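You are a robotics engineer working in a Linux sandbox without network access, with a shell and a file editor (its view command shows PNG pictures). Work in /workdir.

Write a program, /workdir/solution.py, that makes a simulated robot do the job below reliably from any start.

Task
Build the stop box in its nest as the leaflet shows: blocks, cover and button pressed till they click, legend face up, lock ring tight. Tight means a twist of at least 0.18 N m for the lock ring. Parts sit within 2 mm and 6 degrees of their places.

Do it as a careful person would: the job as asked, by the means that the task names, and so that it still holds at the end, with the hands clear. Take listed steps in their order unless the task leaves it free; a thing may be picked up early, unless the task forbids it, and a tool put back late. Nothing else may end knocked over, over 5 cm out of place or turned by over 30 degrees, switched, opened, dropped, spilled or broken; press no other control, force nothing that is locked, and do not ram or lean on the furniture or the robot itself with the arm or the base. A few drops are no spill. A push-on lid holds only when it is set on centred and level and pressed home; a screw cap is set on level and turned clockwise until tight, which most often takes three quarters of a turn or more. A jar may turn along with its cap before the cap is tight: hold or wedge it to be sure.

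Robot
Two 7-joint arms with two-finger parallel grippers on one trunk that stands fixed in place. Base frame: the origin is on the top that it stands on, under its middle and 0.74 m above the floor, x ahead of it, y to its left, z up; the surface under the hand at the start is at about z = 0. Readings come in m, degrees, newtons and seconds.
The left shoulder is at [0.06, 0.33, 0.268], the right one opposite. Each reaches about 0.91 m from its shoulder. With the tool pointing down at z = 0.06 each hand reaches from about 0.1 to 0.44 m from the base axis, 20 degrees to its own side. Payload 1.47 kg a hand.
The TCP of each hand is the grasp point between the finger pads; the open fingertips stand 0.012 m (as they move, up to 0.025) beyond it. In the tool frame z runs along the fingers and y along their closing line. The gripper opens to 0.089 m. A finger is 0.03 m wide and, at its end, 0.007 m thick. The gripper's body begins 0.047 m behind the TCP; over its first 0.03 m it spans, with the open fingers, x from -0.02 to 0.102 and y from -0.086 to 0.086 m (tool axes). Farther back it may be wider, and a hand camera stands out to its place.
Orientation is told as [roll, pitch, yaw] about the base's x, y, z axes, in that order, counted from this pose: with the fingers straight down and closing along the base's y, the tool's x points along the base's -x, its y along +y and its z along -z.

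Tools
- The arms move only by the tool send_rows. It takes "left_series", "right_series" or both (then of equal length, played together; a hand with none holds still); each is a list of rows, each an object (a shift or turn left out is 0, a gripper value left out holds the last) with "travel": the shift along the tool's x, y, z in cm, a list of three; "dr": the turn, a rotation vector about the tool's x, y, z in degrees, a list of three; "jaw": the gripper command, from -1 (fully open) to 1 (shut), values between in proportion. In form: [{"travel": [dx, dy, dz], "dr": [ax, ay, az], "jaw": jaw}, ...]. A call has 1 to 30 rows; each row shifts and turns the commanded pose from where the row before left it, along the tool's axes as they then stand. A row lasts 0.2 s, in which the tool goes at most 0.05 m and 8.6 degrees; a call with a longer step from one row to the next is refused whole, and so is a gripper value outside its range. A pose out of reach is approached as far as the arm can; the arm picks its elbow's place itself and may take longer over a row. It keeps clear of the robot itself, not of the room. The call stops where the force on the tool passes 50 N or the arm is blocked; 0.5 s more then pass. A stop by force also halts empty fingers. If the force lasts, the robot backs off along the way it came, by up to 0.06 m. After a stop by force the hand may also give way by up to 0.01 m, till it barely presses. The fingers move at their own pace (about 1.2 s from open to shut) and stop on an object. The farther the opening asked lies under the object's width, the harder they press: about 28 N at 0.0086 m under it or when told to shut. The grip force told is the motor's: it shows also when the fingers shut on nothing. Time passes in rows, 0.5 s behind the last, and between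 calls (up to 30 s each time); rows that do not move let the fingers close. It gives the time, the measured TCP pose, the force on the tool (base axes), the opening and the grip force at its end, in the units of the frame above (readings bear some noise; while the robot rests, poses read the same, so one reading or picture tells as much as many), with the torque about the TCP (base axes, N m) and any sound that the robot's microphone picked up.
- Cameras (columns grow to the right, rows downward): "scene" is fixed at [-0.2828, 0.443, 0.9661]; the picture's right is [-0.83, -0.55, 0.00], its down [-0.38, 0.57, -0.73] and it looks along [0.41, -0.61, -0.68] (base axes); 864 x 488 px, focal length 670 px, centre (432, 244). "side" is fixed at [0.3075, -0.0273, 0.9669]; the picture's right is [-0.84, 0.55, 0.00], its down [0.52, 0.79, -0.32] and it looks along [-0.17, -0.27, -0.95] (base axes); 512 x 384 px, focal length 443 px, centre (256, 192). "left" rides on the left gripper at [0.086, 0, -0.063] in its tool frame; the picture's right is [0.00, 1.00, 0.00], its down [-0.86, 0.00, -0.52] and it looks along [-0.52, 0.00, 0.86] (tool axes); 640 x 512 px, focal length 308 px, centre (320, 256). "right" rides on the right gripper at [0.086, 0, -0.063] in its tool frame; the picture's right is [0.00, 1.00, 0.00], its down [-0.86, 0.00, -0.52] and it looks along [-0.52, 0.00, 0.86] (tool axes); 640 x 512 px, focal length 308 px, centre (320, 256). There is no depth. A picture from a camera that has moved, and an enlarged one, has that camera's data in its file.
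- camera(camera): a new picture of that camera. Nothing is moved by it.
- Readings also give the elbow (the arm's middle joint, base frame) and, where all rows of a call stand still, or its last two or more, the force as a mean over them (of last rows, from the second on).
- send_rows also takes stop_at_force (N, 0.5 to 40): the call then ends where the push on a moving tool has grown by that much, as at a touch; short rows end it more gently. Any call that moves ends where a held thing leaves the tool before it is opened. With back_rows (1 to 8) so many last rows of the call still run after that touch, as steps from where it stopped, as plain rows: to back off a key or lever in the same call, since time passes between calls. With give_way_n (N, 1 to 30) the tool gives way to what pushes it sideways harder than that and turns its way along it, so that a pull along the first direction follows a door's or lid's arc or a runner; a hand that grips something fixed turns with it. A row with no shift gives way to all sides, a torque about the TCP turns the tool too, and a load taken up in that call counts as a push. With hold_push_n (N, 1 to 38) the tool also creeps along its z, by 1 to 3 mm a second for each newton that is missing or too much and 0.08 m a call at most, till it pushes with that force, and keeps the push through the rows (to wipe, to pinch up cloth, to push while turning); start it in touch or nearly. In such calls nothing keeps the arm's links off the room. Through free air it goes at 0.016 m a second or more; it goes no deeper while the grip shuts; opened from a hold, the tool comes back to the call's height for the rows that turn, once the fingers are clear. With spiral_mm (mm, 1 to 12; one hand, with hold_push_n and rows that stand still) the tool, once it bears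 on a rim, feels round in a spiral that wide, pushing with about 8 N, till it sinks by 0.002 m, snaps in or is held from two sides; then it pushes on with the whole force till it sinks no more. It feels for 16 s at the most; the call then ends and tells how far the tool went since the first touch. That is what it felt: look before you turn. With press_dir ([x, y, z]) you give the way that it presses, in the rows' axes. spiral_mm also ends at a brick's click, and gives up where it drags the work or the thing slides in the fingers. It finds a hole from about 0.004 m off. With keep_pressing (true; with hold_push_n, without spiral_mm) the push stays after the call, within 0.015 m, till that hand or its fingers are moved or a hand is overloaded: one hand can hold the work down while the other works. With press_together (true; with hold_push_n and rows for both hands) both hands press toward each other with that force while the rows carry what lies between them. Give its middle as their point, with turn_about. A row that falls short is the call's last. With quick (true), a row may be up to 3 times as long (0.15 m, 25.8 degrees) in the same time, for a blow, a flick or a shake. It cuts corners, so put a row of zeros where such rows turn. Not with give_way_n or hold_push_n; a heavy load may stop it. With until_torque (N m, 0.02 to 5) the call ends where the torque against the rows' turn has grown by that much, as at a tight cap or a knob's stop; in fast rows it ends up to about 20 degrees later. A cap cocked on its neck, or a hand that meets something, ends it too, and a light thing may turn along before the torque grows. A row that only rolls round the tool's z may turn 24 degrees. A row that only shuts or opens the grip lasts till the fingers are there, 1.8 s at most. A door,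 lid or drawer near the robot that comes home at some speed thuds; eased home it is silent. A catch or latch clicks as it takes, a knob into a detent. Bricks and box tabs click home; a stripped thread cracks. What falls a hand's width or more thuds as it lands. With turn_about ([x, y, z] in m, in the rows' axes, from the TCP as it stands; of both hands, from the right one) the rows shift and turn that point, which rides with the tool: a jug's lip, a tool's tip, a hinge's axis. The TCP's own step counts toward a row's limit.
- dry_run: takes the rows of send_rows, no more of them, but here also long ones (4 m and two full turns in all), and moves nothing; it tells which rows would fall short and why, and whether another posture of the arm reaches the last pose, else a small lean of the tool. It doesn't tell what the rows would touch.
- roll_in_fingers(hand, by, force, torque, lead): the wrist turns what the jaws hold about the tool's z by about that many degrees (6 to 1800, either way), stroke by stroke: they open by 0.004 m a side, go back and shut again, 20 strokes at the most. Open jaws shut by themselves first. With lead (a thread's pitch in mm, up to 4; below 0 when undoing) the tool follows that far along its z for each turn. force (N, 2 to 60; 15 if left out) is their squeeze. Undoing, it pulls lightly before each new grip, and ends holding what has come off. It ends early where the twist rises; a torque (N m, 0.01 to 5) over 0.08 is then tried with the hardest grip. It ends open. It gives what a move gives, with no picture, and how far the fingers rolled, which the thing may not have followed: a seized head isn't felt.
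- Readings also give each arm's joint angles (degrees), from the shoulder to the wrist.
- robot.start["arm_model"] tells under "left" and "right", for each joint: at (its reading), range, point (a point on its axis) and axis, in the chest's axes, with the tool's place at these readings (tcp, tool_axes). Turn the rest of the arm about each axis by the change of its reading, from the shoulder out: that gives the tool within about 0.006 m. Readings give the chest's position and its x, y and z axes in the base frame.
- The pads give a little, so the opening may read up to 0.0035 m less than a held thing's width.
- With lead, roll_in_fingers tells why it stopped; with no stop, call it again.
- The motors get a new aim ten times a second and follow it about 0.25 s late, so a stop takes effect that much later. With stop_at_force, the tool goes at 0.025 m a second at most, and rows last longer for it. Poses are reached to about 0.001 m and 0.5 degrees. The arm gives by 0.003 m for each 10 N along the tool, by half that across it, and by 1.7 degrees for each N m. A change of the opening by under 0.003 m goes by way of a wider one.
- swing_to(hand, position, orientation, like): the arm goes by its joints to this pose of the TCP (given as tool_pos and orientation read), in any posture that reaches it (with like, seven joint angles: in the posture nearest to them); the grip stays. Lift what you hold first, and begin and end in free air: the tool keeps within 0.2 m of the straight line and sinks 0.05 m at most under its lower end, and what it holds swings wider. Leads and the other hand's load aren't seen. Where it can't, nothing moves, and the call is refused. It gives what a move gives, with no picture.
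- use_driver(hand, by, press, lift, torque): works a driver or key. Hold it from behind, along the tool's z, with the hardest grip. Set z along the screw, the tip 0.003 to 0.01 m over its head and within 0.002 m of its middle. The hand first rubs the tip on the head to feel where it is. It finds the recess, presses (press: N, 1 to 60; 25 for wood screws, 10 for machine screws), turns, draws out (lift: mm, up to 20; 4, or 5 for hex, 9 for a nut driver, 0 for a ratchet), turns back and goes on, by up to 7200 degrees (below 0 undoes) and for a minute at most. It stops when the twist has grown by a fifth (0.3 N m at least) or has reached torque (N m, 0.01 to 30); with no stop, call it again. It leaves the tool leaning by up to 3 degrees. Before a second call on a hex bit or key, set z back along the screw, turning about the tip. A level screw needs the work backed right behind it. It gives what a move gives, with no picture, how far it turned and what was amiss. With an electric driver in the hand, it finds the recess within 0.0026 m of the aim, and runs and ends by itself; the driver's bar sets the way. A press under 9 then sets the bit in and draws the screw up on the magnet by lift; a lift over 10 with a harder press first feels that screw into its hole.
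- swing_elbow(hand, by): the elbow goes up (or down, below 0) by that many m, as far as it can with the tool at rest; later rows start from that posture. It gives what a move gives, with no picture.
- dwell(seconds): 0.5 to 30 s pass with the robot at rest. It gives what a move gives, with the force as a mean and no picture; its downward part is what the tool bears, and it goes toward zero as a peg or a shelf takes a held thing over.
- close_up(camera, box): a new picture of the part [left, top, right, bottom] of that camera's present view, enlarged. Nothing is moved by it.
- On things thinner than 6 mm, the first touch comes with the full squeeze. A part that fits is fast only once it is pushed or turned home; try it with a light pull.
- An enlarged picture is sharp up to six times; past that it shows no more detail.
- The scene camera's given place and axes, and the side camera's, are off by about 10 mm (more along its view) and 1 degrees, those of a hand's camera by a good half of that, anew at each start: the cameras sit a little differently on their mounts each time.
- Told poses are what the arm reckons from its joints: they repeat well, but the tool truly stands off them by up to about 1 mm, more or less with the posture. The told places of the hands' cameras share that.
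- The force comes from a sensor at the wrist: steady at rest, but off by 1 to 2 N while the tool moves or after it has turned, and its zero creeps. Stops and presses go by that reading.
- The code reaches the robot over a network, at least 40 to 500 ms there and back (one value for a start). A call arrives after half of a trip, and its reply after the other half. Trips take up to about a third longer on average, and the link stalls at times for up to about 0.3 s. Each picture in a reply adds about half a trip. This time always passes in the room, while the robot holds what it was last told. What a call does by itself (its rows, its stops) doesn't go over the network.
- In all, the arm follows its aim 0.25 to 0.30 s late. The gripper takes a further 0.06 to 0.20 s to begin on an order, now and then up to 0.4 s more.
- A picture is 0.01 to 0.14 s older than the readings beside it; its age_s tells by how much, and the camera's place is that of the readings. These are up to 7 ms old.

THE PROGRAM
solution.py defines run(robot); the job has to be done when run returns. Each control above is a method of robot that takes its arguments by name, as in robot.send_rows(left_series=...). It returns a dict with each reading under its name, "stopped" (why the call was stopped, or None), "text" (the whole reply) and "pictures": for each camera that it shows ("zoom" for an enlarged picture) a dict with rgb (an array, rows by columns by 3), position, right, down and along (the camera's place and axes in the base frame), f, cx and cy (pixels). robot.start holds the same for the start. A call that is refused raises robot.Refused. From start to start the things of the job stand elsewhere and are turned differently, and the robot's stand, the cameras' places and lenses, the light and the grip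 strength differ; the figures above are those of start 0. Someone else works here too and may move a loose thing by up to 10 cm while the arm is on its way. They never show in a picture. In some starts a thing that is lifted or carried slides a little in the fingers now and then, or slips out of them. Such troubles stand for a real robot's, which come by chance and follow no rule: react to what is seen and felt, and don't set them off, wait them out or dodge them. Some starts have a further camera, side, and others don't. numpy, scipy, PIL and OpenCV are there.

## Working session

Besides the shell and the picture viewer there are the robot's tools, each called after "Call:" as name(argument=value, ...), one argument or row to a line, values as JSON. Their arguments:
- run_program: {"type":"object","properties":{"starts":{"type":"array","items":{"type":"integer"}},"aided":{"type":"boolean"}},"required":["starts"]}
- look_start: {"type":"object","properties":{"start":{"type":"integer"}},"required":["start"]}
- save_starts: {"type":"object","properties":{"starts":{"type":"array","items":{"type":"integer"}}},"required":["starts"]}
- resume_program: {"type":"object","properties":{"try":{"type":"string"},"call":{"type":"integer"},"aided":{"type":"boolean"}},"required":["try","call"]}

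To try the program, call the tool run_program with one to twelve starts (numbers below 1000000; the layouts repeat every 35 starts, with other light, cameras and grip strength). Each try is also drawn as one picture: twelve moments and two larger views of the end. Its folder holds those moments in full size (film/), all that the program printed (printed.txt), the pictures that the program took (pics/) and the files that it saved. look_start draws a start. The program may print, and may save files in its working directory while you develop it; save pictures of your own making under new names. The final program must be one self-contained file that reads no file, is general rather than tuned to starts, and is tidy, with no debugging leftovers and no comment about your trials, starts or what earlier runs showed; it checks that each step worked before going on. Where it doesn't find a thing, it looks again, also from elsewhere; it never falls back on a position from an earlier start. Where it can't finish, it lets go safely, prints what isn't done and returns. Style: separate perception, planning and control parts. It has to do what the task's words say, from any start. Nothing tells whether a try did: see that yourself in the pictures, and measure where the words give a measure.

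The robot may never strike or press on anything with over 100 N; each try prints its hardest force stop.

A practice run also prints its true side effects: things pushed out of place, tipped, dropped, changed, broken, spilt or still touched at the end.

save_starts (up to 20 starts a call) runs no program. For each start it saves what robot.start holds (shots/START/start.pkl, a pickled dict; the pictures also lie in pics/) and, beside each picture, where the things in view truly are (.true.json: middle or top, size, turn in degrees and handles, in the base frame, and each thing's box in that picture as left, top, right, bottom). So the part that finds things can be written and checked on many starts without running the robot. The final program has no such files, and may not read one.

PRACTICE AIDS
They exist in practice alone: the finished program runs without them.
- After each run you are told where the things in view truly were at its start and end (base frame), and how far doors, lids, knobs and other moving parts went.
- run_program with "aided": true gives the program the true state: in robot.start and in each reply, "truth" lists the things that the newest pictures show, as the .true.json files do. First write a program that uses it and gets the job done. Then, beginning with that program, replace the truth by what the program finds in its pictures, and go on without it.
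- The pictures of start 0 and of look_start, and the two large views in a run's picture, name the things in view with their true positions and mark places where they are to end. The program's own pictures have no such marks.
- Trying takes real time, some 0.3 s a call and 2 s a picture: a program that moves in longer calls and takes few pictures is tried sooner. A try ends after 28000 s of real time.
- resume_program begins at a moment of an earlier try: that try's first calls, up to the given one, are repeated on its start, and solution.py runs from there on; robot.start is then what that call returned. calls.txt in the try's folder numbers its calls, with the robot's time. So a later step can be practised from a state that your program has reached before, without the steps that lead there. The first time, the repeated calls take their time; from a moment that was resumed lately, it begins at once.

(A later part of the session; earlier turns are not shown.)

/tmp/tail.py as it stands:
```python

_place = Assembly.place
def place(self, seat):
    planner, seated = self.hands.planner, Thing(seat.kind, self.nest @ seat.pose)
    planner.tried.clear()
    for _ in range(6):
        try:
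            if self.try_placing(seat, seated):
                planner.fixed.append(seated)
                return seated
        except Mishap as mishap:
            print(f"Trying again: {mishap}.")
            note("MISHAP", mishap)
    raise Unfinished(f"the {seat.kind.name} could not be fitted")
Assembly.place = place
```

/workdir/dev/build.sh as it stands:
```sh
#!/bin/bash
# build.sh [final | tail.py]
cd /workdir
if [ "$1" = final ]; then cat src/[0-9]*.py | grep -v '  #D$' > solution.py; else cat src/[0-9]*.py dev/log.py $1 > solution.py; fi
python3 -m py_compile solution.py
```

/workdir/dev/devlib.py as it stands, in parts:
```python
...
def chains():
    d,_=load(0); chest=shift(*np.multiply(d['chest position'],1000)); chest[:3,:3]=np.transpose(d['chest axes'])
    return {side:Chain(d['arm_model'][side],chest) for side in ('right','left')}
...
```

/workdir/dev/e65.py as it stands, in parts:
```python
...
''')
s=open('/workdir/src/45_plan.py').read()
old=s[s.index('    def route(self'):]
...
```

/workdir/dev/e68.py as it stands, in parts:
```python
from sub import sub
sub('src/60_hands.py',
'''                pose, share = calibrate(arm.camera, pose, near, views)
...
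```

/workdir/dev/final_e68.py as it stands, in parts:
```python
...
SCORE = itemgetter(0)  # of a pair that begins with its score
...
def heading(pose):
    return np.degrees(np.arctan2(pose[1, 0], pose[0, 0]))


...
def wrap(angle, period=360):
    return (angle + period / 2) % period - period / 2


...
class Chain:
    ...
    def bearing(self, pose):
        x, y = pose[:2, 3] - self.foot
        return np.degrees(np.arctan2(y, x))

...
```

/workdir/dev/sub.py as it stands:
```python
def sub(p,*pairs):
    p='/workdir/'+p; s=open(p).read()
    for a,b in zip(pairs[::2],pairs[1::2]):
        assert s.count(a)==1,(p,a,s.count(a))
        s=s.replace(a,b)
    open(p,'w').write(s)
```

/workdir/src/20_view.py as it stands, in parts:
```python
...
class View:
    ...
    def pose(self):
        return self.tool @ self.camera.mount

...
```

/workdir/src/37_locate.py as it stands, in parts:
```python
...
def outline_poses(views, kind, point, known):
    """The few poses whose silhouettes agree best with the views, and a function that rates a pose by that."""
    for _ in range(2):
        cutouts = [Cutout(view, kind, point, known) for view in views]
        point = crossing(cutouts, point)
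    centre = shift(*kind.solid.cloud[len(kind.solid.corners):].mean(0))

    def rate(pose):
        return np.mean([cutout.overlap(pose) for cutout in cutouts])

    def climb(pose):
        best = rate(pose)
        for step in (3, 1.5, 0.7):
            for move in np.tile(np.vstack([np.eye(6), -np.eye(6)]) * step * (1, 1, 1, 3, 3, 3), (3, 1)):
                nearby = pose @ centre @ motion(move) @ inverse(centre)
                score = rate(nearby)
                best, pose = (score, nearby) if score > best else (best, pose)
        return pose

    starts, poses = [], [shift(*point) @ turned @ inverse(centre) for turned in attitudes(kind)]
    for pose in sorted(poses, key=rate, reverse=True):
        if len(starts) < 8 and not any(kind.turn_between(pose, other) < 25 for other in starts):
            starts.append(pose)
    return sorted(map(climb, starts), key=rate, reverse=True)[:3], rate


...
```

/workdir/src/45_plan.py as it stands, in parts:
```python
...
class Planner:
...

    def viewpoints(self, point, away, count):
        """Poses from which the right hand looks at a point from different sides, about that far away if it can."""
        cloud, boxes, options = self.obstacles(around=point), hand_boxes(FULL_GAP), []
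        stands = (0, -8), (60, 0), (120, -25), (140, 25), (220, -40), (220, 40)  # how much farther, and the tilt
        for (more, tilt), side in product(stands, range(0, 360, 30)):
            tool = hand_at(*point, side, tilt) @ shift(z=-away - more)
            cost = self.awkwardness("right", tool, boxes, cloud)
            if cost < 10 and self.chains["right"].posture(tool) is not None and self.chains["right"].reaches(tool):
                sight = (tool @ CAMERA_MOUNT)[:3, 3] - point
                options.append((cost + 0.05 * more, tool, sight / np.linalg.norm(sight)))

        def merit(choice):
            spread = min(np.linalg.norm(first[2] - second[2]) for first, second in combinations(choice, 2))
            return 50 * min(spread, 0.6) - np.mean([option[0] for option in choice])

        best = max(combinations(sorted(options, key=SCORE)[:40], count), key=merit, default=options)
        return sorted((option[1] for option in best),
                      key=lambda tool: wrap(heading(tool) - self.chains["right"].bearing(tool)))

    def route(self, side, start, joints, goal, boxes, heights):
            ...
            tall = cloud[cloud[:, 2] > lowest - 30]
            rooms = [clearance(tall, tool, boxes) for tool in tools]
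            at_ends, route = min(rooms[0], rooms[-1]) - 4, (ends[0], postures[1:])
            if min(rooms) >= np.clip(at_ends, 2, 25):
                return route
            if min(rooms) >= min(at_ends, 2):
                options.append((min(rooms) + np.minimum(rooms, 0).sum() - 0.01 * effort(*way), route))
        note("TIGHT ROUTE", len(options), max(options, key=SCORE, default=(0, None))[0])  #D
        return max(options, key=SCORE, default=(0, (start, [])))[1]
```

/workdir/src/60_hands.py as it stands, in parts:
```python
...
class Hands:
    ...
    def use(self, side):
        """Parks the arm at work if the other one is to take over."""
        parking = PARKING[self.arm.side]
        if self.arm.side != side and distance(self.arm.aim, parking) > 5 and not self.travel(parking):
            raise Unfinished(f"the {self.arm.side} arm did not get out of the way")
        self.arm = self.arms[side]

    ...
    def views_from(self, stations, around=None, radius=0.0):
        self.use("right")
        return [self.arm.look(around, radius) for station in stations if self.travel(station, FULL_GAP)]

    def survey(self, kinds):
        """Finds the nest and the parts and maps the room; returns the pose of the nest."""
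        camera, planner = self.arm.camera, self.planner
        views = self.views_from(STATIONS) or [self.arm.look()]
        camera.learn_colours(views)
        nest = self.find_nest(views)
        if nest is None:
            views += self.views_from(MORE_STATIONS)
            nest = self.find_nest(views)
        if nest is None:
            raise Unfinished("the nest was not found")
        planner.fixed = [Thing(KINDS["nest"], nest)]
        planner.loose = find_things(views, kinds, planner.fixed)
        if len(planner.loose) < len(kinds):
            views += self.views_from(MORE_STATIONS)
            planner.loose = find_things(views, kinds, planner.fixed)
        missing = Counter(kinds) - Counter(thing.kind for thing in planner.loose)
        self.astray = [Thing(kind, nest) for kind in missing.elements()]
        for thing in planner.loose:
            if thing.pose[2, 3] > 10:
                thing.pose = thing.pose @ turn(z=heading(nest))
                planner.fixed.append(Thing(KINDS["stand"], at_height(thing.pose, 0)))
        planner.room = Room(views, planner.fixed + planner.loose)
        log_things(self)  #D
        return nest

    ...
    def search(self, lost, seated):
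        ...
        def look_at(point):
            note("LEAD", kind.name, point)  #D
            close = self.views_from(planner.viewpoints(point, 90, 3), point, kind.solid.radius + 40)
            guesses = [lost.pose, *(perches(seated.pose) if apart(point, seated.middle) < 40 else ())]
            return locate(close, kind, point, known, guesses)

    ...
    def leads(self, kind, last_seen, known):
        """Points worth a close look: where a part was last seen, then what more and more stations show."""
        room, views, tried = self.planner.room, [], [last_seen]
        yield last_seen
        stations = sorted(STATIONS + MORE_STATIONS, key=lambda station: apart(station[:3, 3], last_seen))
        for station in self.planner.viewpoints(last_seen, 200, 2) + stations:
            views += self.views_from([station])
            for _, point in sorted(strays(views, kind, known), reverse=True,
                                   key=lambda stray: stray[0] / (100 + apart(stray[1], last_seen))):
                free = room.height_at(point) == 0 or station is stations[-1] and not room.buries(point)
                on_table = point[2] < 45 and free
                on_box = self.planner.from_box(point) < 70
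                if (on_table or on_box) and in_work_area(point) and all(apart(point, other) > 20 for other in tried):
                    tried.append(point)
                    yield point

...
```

View /workdir/runs/079_start289/film.png

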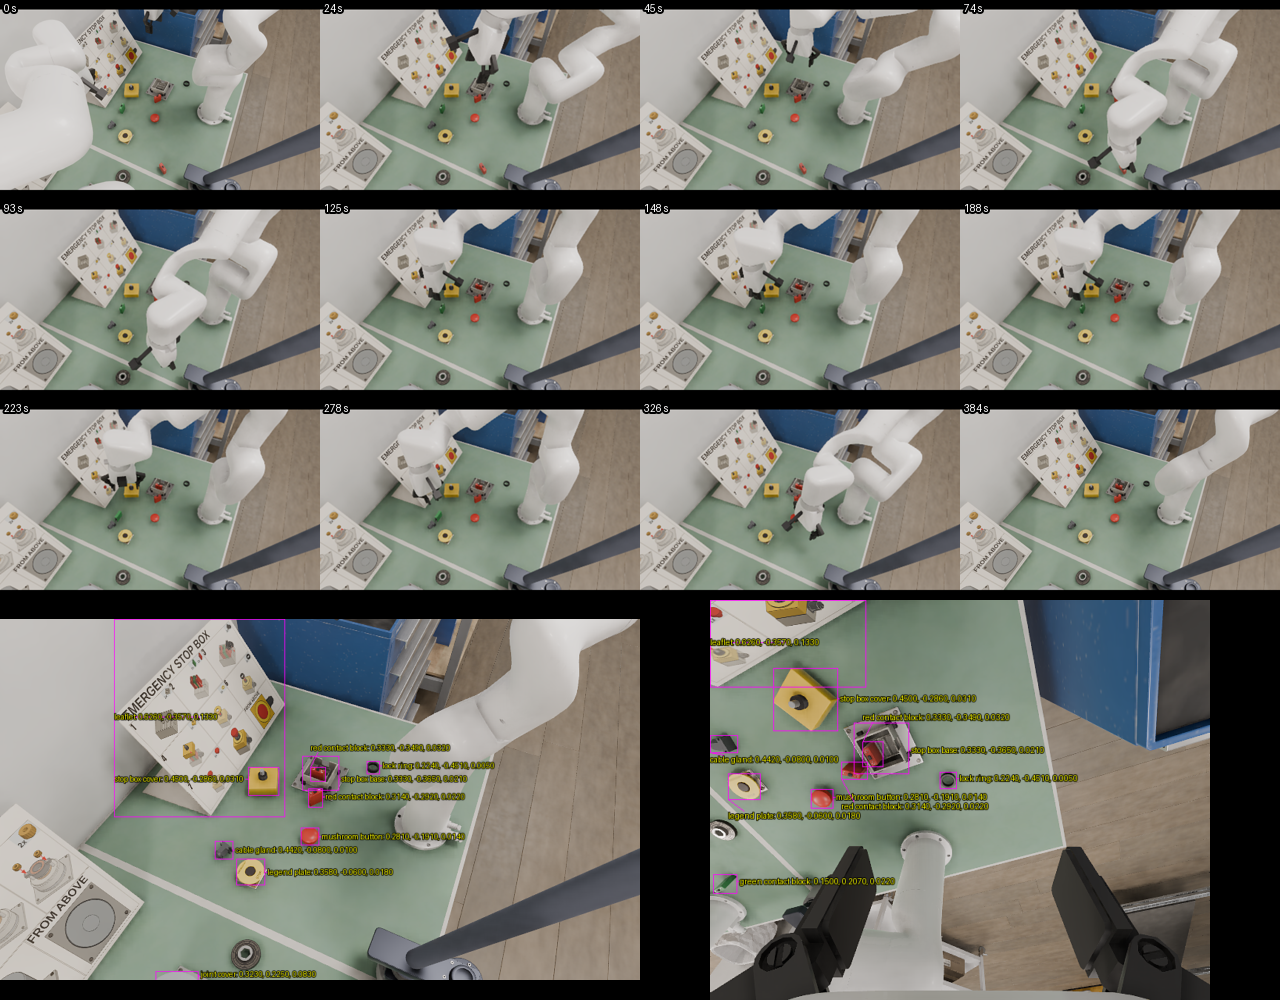

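```bash
cd /workdir && cat dev/t_resume.py dev/rs.sh; cat src/40_chain.py | sed -n 1,81p; grep -n "" runs/079_start289/calls.txt | sed -n '205,225p' | cut -c1-200
```

```text
def run(robot):
    try: _resumed(robot)
    except Exception: note(traceback.format_exc()); raise

def _resumed(robot):
    hands = Hands(robot); hands.start()
    order = ["red block", "green block", "red block", "gland", "cover", "legend", "ring", "button"]
    seats = [shift(-16.2, 0, 10), shift(0, 0, 10), shift(16.2, 0, 10), shift(32.5, 0, 14.5), shift(z=29), shift(z=62), shift(z=65)]
    nest = hands.survey([KINDS[n] for n in order[DONE + 1:]])
    a = Assembly(hands, nest)
    for n, p in list(zip(order, seats))[:DONE]:
        t = Thing(KINDS[n], nest @ p); hands.planner.fixed.append(t)
        if "block" in n: a.landmarks.append(t)
        if n == "cover": a.landmarks = [t]
    room = hands.planner.room
    room.cloud = room.cloud[(np.linalg.norm(room.cloud[:, :2] - BUMP, axis=1) > 75) | (room.cloud[:, 2] > 130)]
    near = (np.linalg.norm(room.cells - BUMP, axis=2) < 75) & (room.heights < 130); room.heights[near] = 0
    hands.astray.append(Thing(KINDS[order[DONE]], shift(*LOST, 0)))
    for n, fit in list(zip(order, a.steps()))[DONE:DONE + STEPS]:
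        note("STEP", n); fit(KINDS[n])
    hands.withdraw()
_look = Arm.look
def look(self, around=None, radius=0.0):
    if self.side not in self.robot.start["pictures"]:
        self.robot.start["pictures"].update(self.robot.camera(camera=self.side)["pictures"])
    return _look(self, around, radius)
Arm.look = look
#!/bin/bash
# rs.sh DONE x y STEPS
cd /workdir/dev; (echo "DONE=$1; LOST=($2,$3); STEPS=$4; BUMP=(${5:-$2},${6:-$3})"; cat t_resume.py) > /tmp/tail.py; ./build.sh /tmp/tail.py

# ======================================================================================
# Planning: postures, grasps and routes
# ======================================================================================

ROUTE_HEIGHTS = (150, 200, 260, 330, 400)
HOVER = 55  # how far over its place on a part a hand waits and looks


class Chain:
    """The seven joints of an arm."""

    def __init__(self, model, chest):
        self.rest = np.array(model["at"])
        self.limits = np.array(model["range"]) + (3, -3)
        self.points = moved(chest, np.multiply(model["point"], 1000))
        self.axes = np.array(model["axis"]) @ chest[:3, :3].T
        self.axes /= np.linalg.norm(self.axes, axis=1, keepdims=True)
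        tool = shift(*np.multiply(model["tcp"], 1000))
        tool[:3, :3] = Rotation.from_matrix(np.transpose(model["tool_axes"])).as_matrix()
        self.tool = chest @ tool
        self.foot = self.points[0, :2]

    def forward(self, joints):
        """The tool's pose, and a point on each joint's axis with its direction."""
        frame, points, axes = np.eye(4), [], []
        for point, axis, angle in zip(self.points, self.axes, joints - self.rest):
            points.append(moved(frame, point))
            axes.append(frame[:3, :3] @ axis)
            step = turn(*axis * angle)
            step[:3, 3] = point - step[:3, :3] @ point
            frame = frame @ step
        return frame @ self.tool, np.array(points), np.array(axes)

    def bearing(self, pose):
        x, y = pose[:2, 3] - self.foot
        return np.degrees(np.arctan2(y, x))

    def posture(self, goal):
        """The joint angles for a pose, or None. The elbow is on top, and leans a little when tightly folded."""
        sense, bearing = np.sign(self.axes[0, 2]), self.bearing(goal)
        if abs(bearing) > 125:
            return None
        joints = np.array([sense * bearing, 0, 0, 130, 0, 50, sense * wrap(bearing - heading(goal))])
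        for _ in range(25):
            tool, points, axes = self.forward(joints)
            miss = np.r_[(goal[:3, 3] - tool[:3, 3]) / 4, tool[:3, :3] @ turn_between(tool, goal)]
            slopes = np.vstack([np.radians(np.cross(axes, tool[:3, 3] - points)).T / 4, axes.T])
            elbow = np.clip(165 - joints[3], -12, 0) - joints[2]
            step = np.linalg.lstsq(np.vstack([slopes, 0.01 * np.eye(7)[2]]), np.r_[miss, 0.01 * elbow], rcond=None)[0]
            before, joints = joints, np.clip(joints + step / max(1, np.abs(step).max() / 30), *self.limits.T)
            if np.abs(joints - before).max() < 0.05:
                break
        return joints if np.linalg.norm(miss) < 0.3 else None

    def chord(self, first, last):
        """Postures between two others that keep the tool on a straight line, however it turns on the way."""
        count = max(3, int(np.abs(last - first).max() / 30))
        places = np.linspace(*(self.forward(joints)[0][:3, 3] for joints in (first, last)), count + 1)
        for place, joints in zip(places[1:-1], np.linspace(first, last, count + 1)[1:-1]):
            for _ in range(12):
                tool, points, axes = self.forward(joints)
                step = np.linalg.pinv(np.radians(np.cross(axes, tool[:3, 3] - points)).T) @ (place - tool[:3, 3])
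                joints = np.clip(joints + step / max(1, np.abs(step).max() / 10), *self.limits.T)
            yield joints

    def reaches(self, goal, hover=None):
        """Whether the arm can come down to a pose, straight or by way of another, with its links clear of the trunk.

        Near its foot it gains a little more by leaning its elbow.
        """
        outward = turn(z=self.bearing(goal))[:3, 0]
        if self.posture(goal) is None and self.posture(shift(*20 * outward) @ goal) is None:
            return False
        above = self.posture(at_height(goal if hover is None else hover, ROUTE_HEIGHTS[0]))
        if above is None:
            return False
        joints = self.forward(above)[1]
        return np.linalg.norm(np.linspace(joints[:-1, :2], joints[1:, :2], 12), axis=2).min() > 88


205:205 323.6 s swing_to
206:206 324.1 s dry_run
207:207 325.6 s send_rows
208:208 326.1 s close_up
209:209 326.7 s dry_run
210:210 328.2 s send_rows
211:211 332.0 s swing_to
212:212 332.4 s dry_run
213:213 333.9 s send_rows
214:214 334.4 s close_up
215:215 338.4 s dry_run
216:216 340.0 s send_rows
217:217 344.8 s swing_to
218:218 345.2 s camera
219:219 345.9 s dry_run
220:220 348.2 s swing_to
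221:221 348.7 s camera
222:222 349.6 s dry_run
223:223 351.3 s swing_to
224:224 352.0 s camera
225:225 353.1 s dry_run
```

```bash
cd /workdir/dev && cat > e71.py <<'E'
from sub import sub
sub('src/45_plan.py',
'''    def viewpoints(self, point, away, count):
        """Poses from which the right hand looks at a point from different sides, about that far away if it can."""
''','''    def viewpoints(self, point, away, count, in_reach):
        """Poses from which the right hand looks at a point from different sides, about that far away if it can.

        in_reach has the last word on whether the arm gets to a pose.
        """
''',
'''        best = max(combinations(sorted(options, key=SCORE)[:40], count), key=merit, default=options)
        return sorted((option[1] for option in best),
                      key=lambda tool: wrap(heading(tool) - self.chains["right"].bearing(tool)))
''','''        for _ in range(2):
            best = max(combinations(sorted(options, key=SCORE)[:40], count), key=merit, default=options)
            if all(in_reach(tool) for _, tool, _ in best):
                break
            options = [option for option in options if in_reach(option[1])]
        return sorted((tool for _, tool, _ in best),
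                      key=lambda tool: wrap(heading(tool) - self.chains["right"].bearing(tool)))
''',
'''(start, [])))[1]



''','''(start, [])))[1]


''')
sub('src/60_hands.py',
'''    def survey(self, kinds):''','''    def viewpoints(self, point, away, count):
        self.use("right")
        return self.planner.viewpoints(point, away, count, self.arm.can_reach)

    def survey(self, kinds):''',
'self.views_from(planner.viewpoints(point, 90, 3)','self.views_from(self.viewpoints(point, 90, 3)',
'self.planner.viewpoints(last_seen, 200, 2)','self.viewpoints(last_seen, 200, 2)')
E
PYTHONPATH=.:$PYTHONPATH python3 e71.py; cd ..; dev/build.sh final; python3 dev/lint.py; sed -n 190,200p runs/079_start289/calls.txt; dev/rs.sh 1 208 -112 1 150 207
```

```text
unused def run
2416 lines
190 296.9 s dry_run
191 299.0 s send_rows
192 304.6 s swing_to
193 305.1 s dry_run
194 306.3 s send_rows
195 308.0 s send_rows
196 309.7 s send_rows
197 310.7 s dry_run
198 313.0 s send_rows
199 315.4 s swing_to
200 315.9 s dry_run
```

Call:
resume_program(
  try="079_start289",
  call=216,
)

```text
start 289: the program ran to its end; ended at 585 s after 214 calls; force stops 0; side effects: none; picture: runs/080_start289/film.png
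truly, at the start (base frame, m): cable gland middle [0.442, -0.08, 0.01], turned 76.0 degrees; legend plate middle [0.358, -0.06, 0.018], turned -90.0 degrees; stop box cover middle [0.45, -0.286, 0.031], turned -155.0 degrees; lock ring middle [0.224, -0.451, 0.005], turned -79.0 degrees; mushroom button middle [0.281, -0.191, 0.014], turned -26.0 degrees; red contact block middle [0.314, -0.292, 0.022], turned 145.0 degrees; green contact block middle [0.438, -0.174, 0.022], turned -172.0 degrees; red contact block middle [0.157, 0.002, 0.022], turned 58.0 degrees; stop box base middle [0.333, -0.365, 0.021], turned -90.0 degrees; leaflet middle [0.626, -0.357, 0.133], turned -87.0 degrees; worn brake disc middle [0.283, 0.09, 0.008], turned -80.0 degrees; joint cover middle [0.323, 0.225, 0.083], turned -90.0 degrees; leaflet middle [0.622, 0.295, 0.133], turned -90.0 degrees
truly, at the end (base frame, m): cable gland middle [0.442, -0.08, 0.01], turned 76.0 degrees; legend plate middle [0.358, -0.06, 0.018], turned -90.0 degrees; stop box cover middle [0.45, -0.286, 0.031], turned -155.0 degrees; lock ring middle [0.224, -0.451, 0.005], turned -79.0 degrees; mushroom button middle [0.281, -0.191, 0.014], turned -26.0 degrees; red contact block middle [0.314, -0.292, 0.022], turned 145.0 degrees; green contact block middle [0.333, -0.365, 0.032], turned 90.0 degrees; red contact block middle [0.333, -0.349, 0.032], turned -90.0 degrees; stop box base middle [0.333, -0.365, 0.021], turned -90.0 degrees; leaflet middle [0.626, -0.357, 0.133], turned -87.0 degrees; joint cover middle [0.323, 0.225, 0.083], turned -90.0 degrees
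```

```bash
cd /workdir && grep -v "option\|marks" runs/080_start289/log.txt | sed -n '/STEP green/,$p' | cut -c1-170 | grep -v "^view" | grep -v "^    " | head -60
```

```text
STEP green block
LEAD green block [ 208. -112.   15.]
locate green block 0.00 flat 0.00 [ 208.  -112.    18.4] lean 180.0 180.0
LEAD green block [155.74 198.3   27.  ]
refused 2 [168.27 198.3  150.   180.  ] [  75.55   19.01   -0.    105.46    9.16   57.86 -109.48]
refused 1 [168.27 198.3  150.   180.  ] [  75.55   19.01   -0.    105.46    9.16   57.86 -109.48]
refused 0 [168.27 198.3  150.   180.  ] [  75.55   19.01   -0.    105.46    9.16   57.86 -109.48]
locate green block 1.81 flat 1.67 [150.98 206.82  22.86] lean 0.3 0.0
thing green block [150.91 207.     0.    10.22] 0
thing red block [ 314.43 -292.54    0.    147.  ] 0.86
thing gland [438.94 -92.56   0.    75.  ] 0.87
thing cover [ 451.01 -284.62    0.     24.  ] 0.89
thing legend [358.16 -60.74  16.   -90.  ] 0.88
thing ring [ 224.75 -450.24    0.      0.  ] 0.68
thing button [ 281.24 -191.29    0.      0.  ] 0.92
GRASP green block right [150.91 207.     0.    10.22] lean 0 tool [153.73 191.37  47.51 100.22] tilt 30 12 28 False cost 9
settle green block 0.81 [0. 1.]
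fit green block [-0.06 -0.08  0.    0.    0.    0.1 ] 1.0
PUT ASIDE [208.34   0.07  -0.38 -30.  ] lean 0 True
GRASP green block right [208.34   0.07   0.   -30.  ] lean 0 tool [202.27   3.57  54.36 150.  ] tilt 0 34 49 True cost -15
settle green block 0.9 [-1. -1.]
fit green block [ 0.07  0.37  0.    0.   -0.    0.14] 1.0
fit green block [ 0.03 -0.28 -0.33 -0.11  0.22 -0.03] 0.97
ASKEW green block 0.2 [ 0.03 -0.28 17.04]
box [ 0.59 -0.66  0.  ] yaw -0.2 [0.93 0.53 0.86]
insert [0 0] short by 0.6
fit green block [ 1.45 -0.69  0.55  0.   -0.   -0.28] 0.95
```

```bash
cd /workdir/dev && cat > e72.py <<'E'
from sub import sub
sub('src/60_hands.py',
'''            close = self.views_from(self.viewpoints(point, 90, 3), point, kind.solid.radius + 40)
''','''            close = self.views_from(self.viewpoints(point, 90, 3), point, kind.solid.radius + 40)
            if len(close) < 3:
                close += self.views_from(self.viewpoints(point, 200, 2), point, kind.solid.radius + 40)
''')
E
PYTHONPATH=.:$PYTHONPATH python3 e72.py; cd ..; dev/build.sh final; python3 dev/lint.py; cp solution.py dev/final_e72.py; dev/build.sh
```

```text
unused def run
2418 lines
```

Call:
run_program(
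  starts=[293,294,295,296,297,298,299,300,301,302,303,304],
)

```text
start 293: the program ran to its end; ended at 617 s after 501 calls; force stops 0; side effects: none; picture: runs/081_start293/film.png
truly, at the start (base frame, m): cable gland middle [0.415, -0.449, 0.01], turned 143.0 degrees; legend plate middle [0.358, -0.06, 0.018], turned -90.0 degrees; stop box cover middle [0.216, -0.34, 0.031], turned 14.0 degrees; lock ring middle [0.322, -0.581, 0.005], turned -43.0 degrees; mushroom button middle [0.194, -0.578, 0.014], turned -103.0 degrees; red contact block middle [0.171, -0.247, 0.022], turned -128.0 degrees; green contact block middle [0.401, -0.164, 0.022], turned 54.0 degrees; red contact block middle [0.369, -0.257, 0.022], turned 50.0 degrees; safety goggles middle [0.518, -0.88, 0.257], turned -80.0 degrees; worn brake disc middle [0.283, 0.09, 0.008], turned -80.0 degrees; joint cover middle [0.323, 0.225, 0.083], turned -90.0 degrees; leaflet middle [0.601, -0.32, 0.133], turned -87.0 degrees; top tool cabinet drawer middle [0.416, -1.03, 0.123], slid to 0.0 (shut 0.0, open 0.375); stop box base middle [0.333, -0.365, 0.021], turned -90.0 degrees
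truly, at the end (base frame, m): cable gland middle [0.333, -0.41, 0.025], turned -91.0 degrees; legend plate middle [0.333, -0.365, 0.064], turned -91.0 degrees; stop box cover middle [0.333, -0.365, 0.06], turned 0.0 degrees; lock ring middle [0.333, -0.365, 0.07], turned -126.0 degrees; mushroom button middle [0.333, -0.365, 0.093], turned -169.0 degrees; red contact block middle [0.333, -0.349, 0.032], turned 89.0 degrees; green contact block middle [0.333, -0.365, 0.032], turned -91.0 degrees; red contact block middle [0.333, -0.381, 0.032], turned -91.0 degrees; stop box base middle [0.333, -0.365, 0.021], turned -91.0 degrees; leaflet middle [0.601, -0.32, 0.133], turned -87.0 degrees; joint cover middle [0.323, 0.225, 0.083], turned -90.0 degrees
truly, parts that move: top tool cabinet drawer slides from 0 (shut) to 375 (open) mm: 0 at the start, 0 to 0 on the way, 0 at the end
Trying again: the red block slipped out of the fingers.
Built: 5 parts clicked home, and the lock ring took 0.29 N m.

start 294: the program ran to its end; ended at 534 s after 468 calls; force stops 0; side effects: none; picture: runs/081_start294/film.png
truly, at the start (base frame, m): cable gland middle [0.288, 0.205, 0.01], turned 169.0 degrees; legend plate middle [0.258, 0.14, 0.018], turned -90.0 degrees; stop box cover middle [0.188, -0.303, 0.031], turned -10.0 degrees; lock ring middle [0.331, -0.261, 0.005], turned -158.0 degrees; mushroom button middle [0.125, -0.051, 0.014], turned 151.0 degrees; red contact block middle [0.103, 0.107, 0.022], turned 16.0 degrees; green contact block middle [0.083, -0.172, 0.022], turned 64.0 degrees; red contact block middle [0.203, -0.017, 0.022], turned 132.0 degrees; safety goggles middle [0.418, -0.68, 0.257], turned -80.0 degrees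; leaflet middle [0.509, -0.184, 0.133], turned -88.0 degrees; stop box base middle [0.233, -0.165, 0.021], turned -90.0 degrees
truly, at the end (base frame, m): cable gland middle [0.233, -0.21, 0.025], turned -91.0 degrees; legend plate middle [0.233, -0.165, 0.064], turned -91.0 degrees; stop box cover middle [0.233, -0.165, 0.06], turned -1.0 degrees; lock ring middle [0.233, -0.165, 0.07], turned 163.0 degrees; mushroom button middle [0.233, -0.165, 0.093], turned -126.0 degrees; red contact block middle [0.233, -0.149, 0.032], turned -90.0 degrees; green contact block middle [0.233, -0.165, 0.032], turned -91.0 degrees; red contact block middle [0.233, -0.181, 0.032], turned -90.0 degrees; stop box base middle [0.233, -0.165, 0.021], turned -91.0 degrees; joint cover middle [0.223, 0.425, 0.083], turned -90.0 degrees; leaflet middle [0.509, -0.184, 0.133], turned -88.0 degrees; leaflet middle [0.522, 0.495, 0.133], turned -90.0 degrees
truly, parts that move: top tool cabinet drawer slides from 0 (shut) to 375 (open) mm: 0 at the start, 0 to 0 on the way, 0 at the end
Built: 5 parts clicked home, and the lock ring took 0.29 N m.

start 295: the program ran to its end; ended at 1070 s after 992 calls; force stops 0; side effects: none; picture: runs/081_start295/film.png
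truly, at the start (base frame, m): cable gland middle [0.309, -0.196, 0.01], turned 89.0 degrees; legend plate middle [0.308, 0.19, 0.018], turned -90.0 degrees; stop box cover middle [0.291, -0.301, 0.031], turned 26.0 degrees; lock ring middle [0.393, -0.151, 0.005], turned -153.0 degrees; mushroom button middle [0.225, 0.033, 0.014], turned -46.0 degrees; red contact block middle [0.204, 0.138, 0.022], turned 72.0 degrees; green contact block middle [0.373, -0.057, 0.022], turned -167.0 degrees; red contact block middle [0.277, 0.271, 0.022], turned -37.0 degrees; safety goggles middle [0.468, -0.63, 0.257], turned -80.0 degrees; leaflet middle [0.567, -0.142, 0.133], turned -92.0 degrees; stop box base middle [0.283, -0.115, 0.021], turned -90.0 degrees; second tool cabinet drawer middle [0.366, -0.78, 0.015], slid to 0.0 (shut 0.0, open 0.375)
truly, at the end (base frame, m): cable gland middle [0.282, -0.16, 0.025], turned -91.0 degrees; legend plate middle [0.283, -0.115, 0.064], turned -91.0 degrees; stop box cover middle [0.283, -0.115, 0.06], turned -1.0 degrees; lock ring middle [0.283, -0.115, 0.07], turned 154.0 degrees; mushroom button middle [0.283, -0.115, 0.093], turned -60.0 degrees; red contact block middle [0.283, -0.131, 0.032], turned -91.0 degrees; green contact block middle [0.283, -0.115, 0.032], turned -91.0 degrees; red contact block middle [0.283, -0.099, 0.032], turned 89.0 degrees; stop box base middle [0.283, -0.115, 0.021], turned -91.0 degrees; joint cover middle [0.273, 0.475, 0.083], turned -90.0 degrees; leaflet middle [0.567, -0.142, 0.133], turned -92.0 degrees; leaflet middle [0.572, 0.545, 0.133], turned -90.0 degrees; worn brake disc middle [0.233, 0.34, 0.008], turned -80.0 degrees
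truly, parts that move: second tool cabinet drawer slides from 0 (shut) to 375 (open) mm: 0 at the start, 0 to 0 on the way, 0 at the end
Trying again: the red block slipped out of the fingers.
Trying again: the legend is no longer where it was.
Trying again: the legend slipped out of the fingers.
Trying again: the legend slipped out of the fingers.
Trying again: the legend slipped out of the fingers.
Built: 5 parts clicked home, and the lock ring took 0.28 N m.

start 296: the program ran to its end; ended at 616 s after 464 calls; force stops 0; side effects: none; picture: runs/081_start296/film.png
truly, at the start (base frame, m): cable gland middle [0.383, -0.066, 0.01], turned -30.0 degrees; legend plate middle [0.308, 0.19, 0.018], turned -90.0 degrees; stop box cover middle [0.252, -0.291, 0.031], turned 65.0 degrees; lock ring middle [0.341, -0.206, 0.005], turned 45.0 degrees; mushroom button middle [0.062, -0.2, 0.014], turned 73.0 degrees; red contact block middle [0.385, 0.186, 0.022], turned -125.0 degrees; green contact block middle [0.376, -0.12, 0.022], turned -111.0 degrees; red contact block middle [0.235, -0.006, 0.022], turned 37.0 degrees; safety goggles middle [0.468, -0.63, 0.257], turned -80.0 degrees; leaflet middle [0.563, -0.093, 0.133], turned -93.0 degrees; stop box base middle [0.283, -0.115, 0.021], turned -90.0 degrees; top tool cabinet drawer middle [0.366, -0.78, 0.123], slid to 0.0 (shut 0.0, open 0.375); second tool cabinet drawer middle [0.366, -0.78, 0.015], slid to 0.0 (shut 0.0, open 0.375)
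truly, at the end (base frame, m): cable gland middle [0.283, -0.16, 0.025], turned -91.0 degrees; legend plate middle [0.283, -0.115, 0.064], turned -91.0 degrees; stop box cover middle [0.283, -0.115, 0.06], turned 0.0 degrees; lock ring middle [0.283, -0.115, 0.07], turned 161.0 degrees; mushroom button middle [0.283, -0.115, 0.093], turned 43.0 degrees; red contact block middle [0.283, -0.099, 0.032], turned 90.0 degrees; green contact block middle [0.283, -0.115, 0.032], turned 90.0 degrees; red contact block middle [0.283, -0.131, 0.032], turned -91.0 degrees; stop box base middle [0.283, -0.115, 0.021], turned -91.0 degrees; joint cover middle [0.273, 0.475, 0.083], turned -90.0 degrees; leaflet middle [0.563, -0.093, 0.133], turned -93.0 degrees; leaflet middle [0.572, 0.545, 0.133], turned -90.0 degrees; worn brake disc middle [0.233, 0.34, 0.008], turned -80.0 degrees
truly, parts that move: top tool cabinet drawer slides from 0 (shut) to 375 (open) mm: 0 at the start, 0 to 0 on the way, 0 at the end; second tool cabinet drawer slides from 0 (shut) to 375 (open) mm: 0 at the start, 0 to 0 on the way, 0 at the end
Trying again: the cover is no longer where it was.
Built: 5 parts clicked home, and the lock ring took 0.31 N m.

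start 297: the program ran to its end; ended at 576 s after 517 calls; force stops 0; side effects: none; picture: runs/081_start297/film.png
truly, at the start (base frame, m): cable gland middle [0.279, -0.037, 0.01], turned 146.0 degrees; legend plate middle [0.358, -0.06, 0.018], turned -90.0 degrees; stop box cover middle [0.182, -0.293, 0.031], turned -154.0 degrees; lock ring middle [0.339, -0.481, 0.005], turned 67.0 degrees; mushroom button middle [0.251, -0.478, 0.014], turned -111.0 degrees; red contact block middle [0.225, -0.389, 0.022], turned 16.0 degrees; green contact block middle [0.369, -0.243, 0.022], turned -170.0 degrees; red contact block middle [0.45, 0.024, 0.022], turned 156.0 degrees; worn brake disc middle [0.283, 0.09, 0.008], turned -80.0 degrees; joint cover middle [0.323, 0.225, 0.083], turned -90.0 degrees; leaflet middle [0.594, -0.324, 0.133], turned -99.0 degrees; stop box base middle [0.333, -0.365, 0.021], turned -90.0 degrees
truly, at the end (base frame, m): cable gland middle [0.333, -0.41, 0.025], turned -91.0 degrees; legend plate middle [0.333, -0.365, 0.064], turned -91.0 degrees; stop box cover middle [0.333, -0.365, 0.06], turned 179.0 degrees; lock ring middle [0.333, -0.365, 0.07], turned 105.0 degrees; mushroom button middle [0.333, -0.365, 0.093], turned -67.0 degrees; red contact block middle [0.333, -0.381, 0.032], turned -90.0 degrees; green contact block middle [0.333, -0.365, 0.032], turned 90.0 degrees; red contact block middle [0.333, -0.349, 0.032], turned 90.0 degrees; stop box base middle [0.333, -0.365, 0.021], turned -91.0 degrees; leaflet middle [0.594, -0.324, 0.133], turned -99.0 degrees; joint cover middle [0.323, 0.225, 0.083], turned -90.0 degrees
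Trying again: the red block slipped out of the fingers.
Built: 5 parts clicked home, and the lock ring took 0.28 N m.

start 298: the program ran to its end; ended at 646 s after 579 calls; force stops 0; side effects: none; picture: runs/081_start298/film.png
truly, at the start (base frame, m): cable gland middle [0.205, -0.295, 0.01], turned 9.0 degrees; legend plate middle [0.358, -0.06, 0.018], turned -90.0 degrees; stop box cover middle [0.335, -0.228, 0.031], turned -144.0 degrees; lock ring middle [0.206, -0.371, 0.005], turned 134.0 degrees; mushroom button middle [0.463, -0.231, 0.014], turned 23.0 degrees; red contact block middle [0.477, -0.145, 0.022], turned -29.0 degrees; green contact block middle [0.516, 0.023, 0.022], turned 73.0 degrees; red contact block middle [0.197, -0.24, 0.022], turned 22.0 degrees; stop box base middle [0.333, -0.365, 0.021], turned -90.0 degrees; leaflet middle [0.623, -0.289, 0.133], turned -90.0 degrees; worn brake disc middle [0.283, 0.09, 0.008], turned -80.0 degrees; joint cover middle [0.323, 0.225, 0.083], turned -90.0 degrees; leaflet middle [0.622, 0.295, 0.133], turned -90.0 degrees
truly, at the end (base frame, m): cable gland middle [0.333, -0.41, 0.025], turned -91.0 degrees; legend plate middle [0.333, -0.365, 0.064], turned -91.0 degrees; stop box cover middle [0.333, -0.365, 0.06], turned 179.0 degrees; lock ring middle [0.333, -0.365, 0.07], turned 171.0 degrees; mushroom button middle [0.333, -0.365, 0.093], turned -144.0 degrees; red contact block middle [0.333, -0.349, 0.032], turned 89.0 degrees; green contact block middle [0.333, -0.365, 0.032], turned 89.0 degrees; red contact block middle [0.333, -0.381, 0.032], turned -90.0 degrees; stop box base middle [0.333, -0.365, 0.021], turned -91.0 degrees; leaflet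 middle [0.623, -0.289, 0.133], turned -90.0 degrees; joint cover middle [0.323, 0.225, 0.083], turned -90.0 degrees
Built: 5 parts clicked home, and the lock ring took 0.30 N m.

start 299: the program ran to its end; ended at 651 s after 569 calls; force stops 0; side effects: none; picture: runs/081_start299/film.png
truly, at the start (base frame, m): cable gland middle [0.362, -0.237, 0.01], turned -28.0 degrees; legend plate middle [0.358, -0.06, 0.018], turned -90.0 degrees; stop box cover middle [0.242, -0.18, 0.031], turned -126.0 degrees; lock ring middle [0.466, -0.446, 0.005], turned -140.0 degrees; mushroom button middle [0.238, -0.627, 0.014], turned -179.0 degrees; red contact block middle [0.433, -0.229, 0.022], turned -151.0 degrees; green contact block middle [0.227, -0.515, 0.022], turned 122.0 degrees; red contact block middle [0.172, -0.37, 0.022], turned -8.0 degrees; leaflet middle [0.628, -0.314, 0.133], turned -92.0 degrees; worn brake disc middle [0.283, 0.09, 0.008], turned -80.0 degrees; joint cover middle [0.323, 0.225, 0.083], turned -90.0 degrees; stop box base middle [0.333, -0.365, 0.021], turned -90.0 degrees; leaflet middle [0.622, 0.295, 0.133], turned -90.0 degrees
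truly, at the end (base frame, m): cable gland middle [0.333, -0.41, 0.025], turned -91.0 degrees; legend plate middle [0.333, -0.365, 0.064], turned -92.0 degrees; stop box cover middle [0.333, -0.365, 0.06], turned 179.0 degrees; lock ring middle [0.333, -0.365, 0.07], turned 16.0 degrees; mushroom button middle [0.333, -0.365, 0.093], turned 124.0 degrees; red contact block middle [0.333, -0.349, 0.032], turned -91.0 degrees; green contact block middle [0.333, -0.365, 0.032], turned 89.0 degrees; stop box base middle [0.333, -0.365, 0.021], turned -91.0 degrees; leaflet middle [0.628, -0.314, 0.133], turned -92.0 degrees; joint cover middle [0.323, 0.225, 0.083], turned -90.0 degrees
truly, parts that move: second tool cabinet drawer slides from 0 (shut) to 375 (open) mm: 0 at the start, 0 to 0 on the way, 0 at the end
Trying again: the red block slipped out of the fingers.
Built: 5 parts clicked home, and the lock ring took 0.26 N m.

start 300: the program ran to its end; ended at 568 s after 479 calls; force stops 0; side effects: none; picture: runs/081_start300/film.png
truly, at the start (base frame, m): cable gland middle [0.174, -0.375, 0.01], turned -138.0 degrees; legend plate middle [0.358, -0.06, 0.018], turned -90.0 degrees; stop box cover middle [0.292, -0.483, 0.031], turned -103.0 degrees; lock ring middle [0.325, -0.227, 0.005], turned -4.0 degrees; mushroom button middle [0.453, -0.465, 0.014], turned 139.0 degrees; red contact block middle [0.233, -0.324, 0.022], turned 83.0 degrees; green contact block middle [0.202, -0.228, 0.022], turned -171.0 degrees; red contact block middle [0.433, -0.251, 0.022], turned 74.0 degrees; stop box base middle [0.333, -0.365, 0.021], turned -90.0 degrees; worn brake disc middle [0.283, 0.09, 0.008], turned -80.0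 degrees; leaflet middle [0.598, -0.373, 0.133], turned -89.0 degrees; joint cover middle [0.323, 0.225, 0.083], turned -90.0 degrees; safety goggles middle [0.518, -0.88, 0.257], turned -80.0 degrees
truly, at the end (base frame, m): cable gland middle [0.332, -0.41, 0.025], turned -91.0 degrees; legend plate middle [0.333, -0.365, 0.064], turned -91.0 degrees; stop box cover middle [0.333, -0.365, 0.06], turned -1.0 degrees; lock ring middle [0.333, -0.365, 0.07], turned -28.0 degrees; mushroom button middle [0.333, -0.365, 0.093], turned -57.0 degrees; red contact block middle [0.333, -0.381, 0.032], turned -91.0 degrees; green contact block middle [0.333, -0.365, 0.032], turned 89.0 degrees; red contact block middle [0.333, -0.349, 0.032], turned 89.0 degrees; stop box base middle [0.333, -0.365, 0.021], turned -91.0 degrees; leaflet middle [0.598, -0.373, 0.133], turned -89.0 degrees; joint cover middle [0.323, 0.225, 0.083], turned -90.0 degrees
Built: 5 parts clicked home, and the lock ring took 0.29 N m.

start 301: the program ran to its end; ended at 492 s after 443 calls; force stops 0; side effects: none; picture: runs/081_start301/film.png
truly, at the start (base frame, m): cable gland middle [0.366, -0.209, 0.01], turned -144.0 degrees; legend plate middle [0.358, -0.06, 0.018], turned -90.0 degrees; stop box cover middle [0.281, -0.231, 0.031], turned 18.0 degrees; lock ring middle [0.414, -0.472, 0.005], turned 12.0 degrees; mushroom button middle [0.23, -0.54, 0.014], turned 77.0 degrees; red contact block middle [0.21, -0.404, 0.022], turned 30.0 degrees; green contact block middle [0.128, -0.063, 0.022], turned 173.0 degrees; red contact block middle [0.296, -0.086, 0.022], turned -33.0 degrees; leaflet middle [0.611, -0.235, 0.133], turned -92.0 degrees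; stop box base middle [0.333, -0.365, 0.021], turned -90.0 degrees; worn brake disc middle [0.283, 0.09, 0.008], turned -80.0 degrees; joint cover middle [0.323, 0.225, 0.083], turned -90.0 degrees; leaflet middle [0.622, 0.295, 0.133], turned -90.0 degrees
truly, at the end (base frame, m): cable gland middle [0.333, -0.409, 0.025], turned -90.0 degrees; legend plate middle [0.333, -0.365, 0.064], turned -90.0 degrees; stop box cover middle [0.333, -0.365, 0.06], turned 0.0 degrees; lock ring middle [0.333, -0.365, 0.07], turned 20.0 degrees; mushroom button middle [0.333, -0.365, 0.093], turned 107.0 degrees; red contact block middle [0.333, -0.381, 0.032], turned -90.0 degrees; green contact block middle [0.333, -0.365, 0.032], turned 90.0 degrees; red contact block middle [0.333, -0.349, 0.032], turned 90.0 degrees; stop box base middle [0.333, -0.365, 0.021], turned -90.0 degrees; leaflet middle [0.611, -0.235, 0.133], turned -92.0 degrees; joint cover middle [0.323, 0.225, 0.083], turned -90.0 degrees
Built: 5 parts clicked home, and the lock ring took 0.28 N m.

start 302: the program ran to its end; ended at 752 s after 591 calls; force stops 0; side effects: none; picture: runs/081_start302/film.png
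truly, at the start (base frame, m): cable gland middle [0.226, -0.388, 0.01], turned -85.0 degrees; legend plate middle [0.358, -0.06, 0.018], turned -90.0 degrees; stop box cover middle [0.364, -0.585, 0.031], turned 20.0 degrees; lock ring middle [0.412, -0.376, 0.005], turned 127.0 degrees; mushroom button middle [0.38, -0.483, 0.014], turned -59.0 degrees; red contact block middle [0.169, -0.454, 0.022], turned -170.0 degrees; green contact block middle [0.337, -0.184, 0.022], turned -103.0 degrees; red contact block middle [0.245, -0.251, 0.022], turned 170.0 degrees; worn brake disc middle [0.283, 0.09, 0.008], turned -80.0 degrees; joint cover middle [0.323, 0.225, 0.083], turned -90.0 degrees; leaflet middle [0.589, -0.261, 0.133], turned -88.0 degrees; stop box base middle [0.333, -0.365, 0.021], turned -90.0 degrees
truly, at the end (base frame, m): cable gland middle [0.333, -0.41, 0.025], turned -91.0 degrees; legend plate middle [0.333, -0.365, 0.064], turned -91.0 degrees; stop box cover middle [0.333, -0.365, 0.06], turned -91.0 degrees; lock ring middle [0.333, -0.365, 0.07], turned -76.0 degrees; mushroom button middle [0.333, -0.365, 0.093], turned -31.0 degrees; red contact block middle [0.333, -0.349, 0.032], turned -91.0 degrees; green contact block middle [0.333, -0.365, 0.032], turned 90.0 degrees; red contact block middle [0.333, -0.381, 0.032], turned 90.0 degrees; stop box base middle [0.333, -0.365, 0.021], turned -91.0 degrees; leaflet middle [0.589, -0.261, 0.133], turned -88.0 degrees; joint cover middle [0.323, 0.225, 0.083], turned -90.0 degrees
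truly, parts that move: top tool cabinet drawer slides from 0 (shut) to 375 (open) mm: 0 at the start, 0 to 0 on the way, 0 at the end
Trying again: the red block slipped out of the fingers.
Built: 5 parts clicked home, and the lock ring took 0.26 N m.

start 303: the program ran to its end; ended at 716 s after 499 calls; force stops 0; side effects: none; picture: runs/081_start303/film.png
truly, at the start (base frame, m): cable gland middle [0.452, -0.072, 0.01], turned -66.0 degrees; legend plate middle [0.358, -0.06, 0.018], turned -90.0 degrees; stop box cover middle [0.2, -0.164, 0.031], turned 109.0 degrees; lock ring middle [0.239, -0.477, 0.005], turned 179.0 degrees; mushroom button middle [0.365, -0.246, 0.014], turned 75.0 degrees; red contact block middle [0.381, -0.468, 0.022], turned -107.0 degrees; green contact block middle [0.294, -0.23, 0.022], turned 162.0 degrees; red contact block middle [0.108, -0.019, 0.022], turned -9.0 degrees; leaflet middle [0.538, -0.37, 0.133], turned -94.0 degrees; worn brake disc middle [0.283, 0.09, 0.008], turned -80.0 degrees; stop box base middle [0.333, -0.365, 0.021], turned -90.0 degrees; leaflet middle [0.622, 0.295, 0.133], turned -90.0 degrees
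truly, at the end (base frame, m): cable gland middle [0.333, -0.41, 0.025], turned -91.0 degrees; legend plate middle [0.333, -0.365, 0.064], turned -91.0 degrees; stop box cover middle [0.333, -0.365, 0.06], turned 89.0 degrees; lock ring middle [0.333, -0.365, 0.07], turned -144.0 degrees; mushroom button middle [0.333, -0.365, 0.093], turned -14.0 degrees; red contact block middle [0.333, -0.349, 0.032], turned 89.0 degrees; green contact block middle [0.333, -0.365, 0.032], turned 90.0 degrees; red contact block middle [0.333, -0.381, 0.032], turned -91.0 degrees; stop box base middle [0.333, -0.365, 0.021], turned -91.0 degrees; leaflet middle [0.538, -0.37, 0.133], turned -94.0 degrees
Built: 5 parts clicked home, and the lock ring took 0.29 N m.

start 304: the program ran to its end; ended at 691 s after 615 calls; force stops 0; side effects: none; picture: runs/081_start304/film.png
truly, at the start (base frame, m): cable gland middle [0.307, -0.228, 0.01], turned 163.0 degrees; legend plate middle [0.358, -0.06, 0.018], turned -90.0 degrees; stop box cover middle [0.407, -0.513, 0.031], turned -76.0 degrees; lock ring middle [0.394, -0.218, 0.005], turned 175.0 degrees; mushroom button middle [0.212, -0.249, 0.014], turned 91.0 degrees; red contact block middle [0.227, -0.079, 0.022], turned 54.0 degrees; green contact block middle [0.169, -0.112, 0.022], turned 36.0 degrees; red contact block middle [0.38, -0.134, 0.022], turned 45.0 degrees; joint cover middle [0.323, 0.225, 0.083], turned -90.0 degrees; stop box base middle [0.333, -0.365, 0.021], turned -90.0 degrees; worn brake disc middle [0.283, 0.09, 0.008], turned -80.0 degrees; leaflet middle [0.595, -0.274, 0.133], turned -93.0 degrees; leaflet middle [0.622, 0.295, 0.133], turned -90.0 degrees
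truly, at the end (base frame, m): cable gland middle [0.333, -0.41, 0.025], turned -91.0 degrees; legend plate middle [0.333, -0.365, 0.064], turned -91.0 degrees; stop box cover middle [0.333, -0.365, 0.06], turned -1.0 degrees; lock ring middle [0.333, -0.365, 0.07], turned 107.0 degrees; mushroom button middle [0.333, -0.365, 0.093], turned -162.0 degrees; red contact block middle [0.333, -0.381, 0.032], turned -90.0 degrees; green contact block middle [0.333, -0.365, 0.032], turned -90.0 degrees; red contact block middle [0.333, -0.349, 0.032], turned -90.0 degrees; stop box base middle [0.333, -0.365, 0.021], turned -91.0 degrees; leaflet middle [0.595, -0.274, 0.133], turned -93.0 degrees; joint cover middle [0.323, 0.225, 0.083], turned -90.0 degrees
Trying again: the gland slipped out of the fingers.
Trying again: the fingers did not get hold of the button.
Trying again: the button slipped out of the fingers.
Built: 5 parts clicked home, and the lock ring took 0.28 N m.
```

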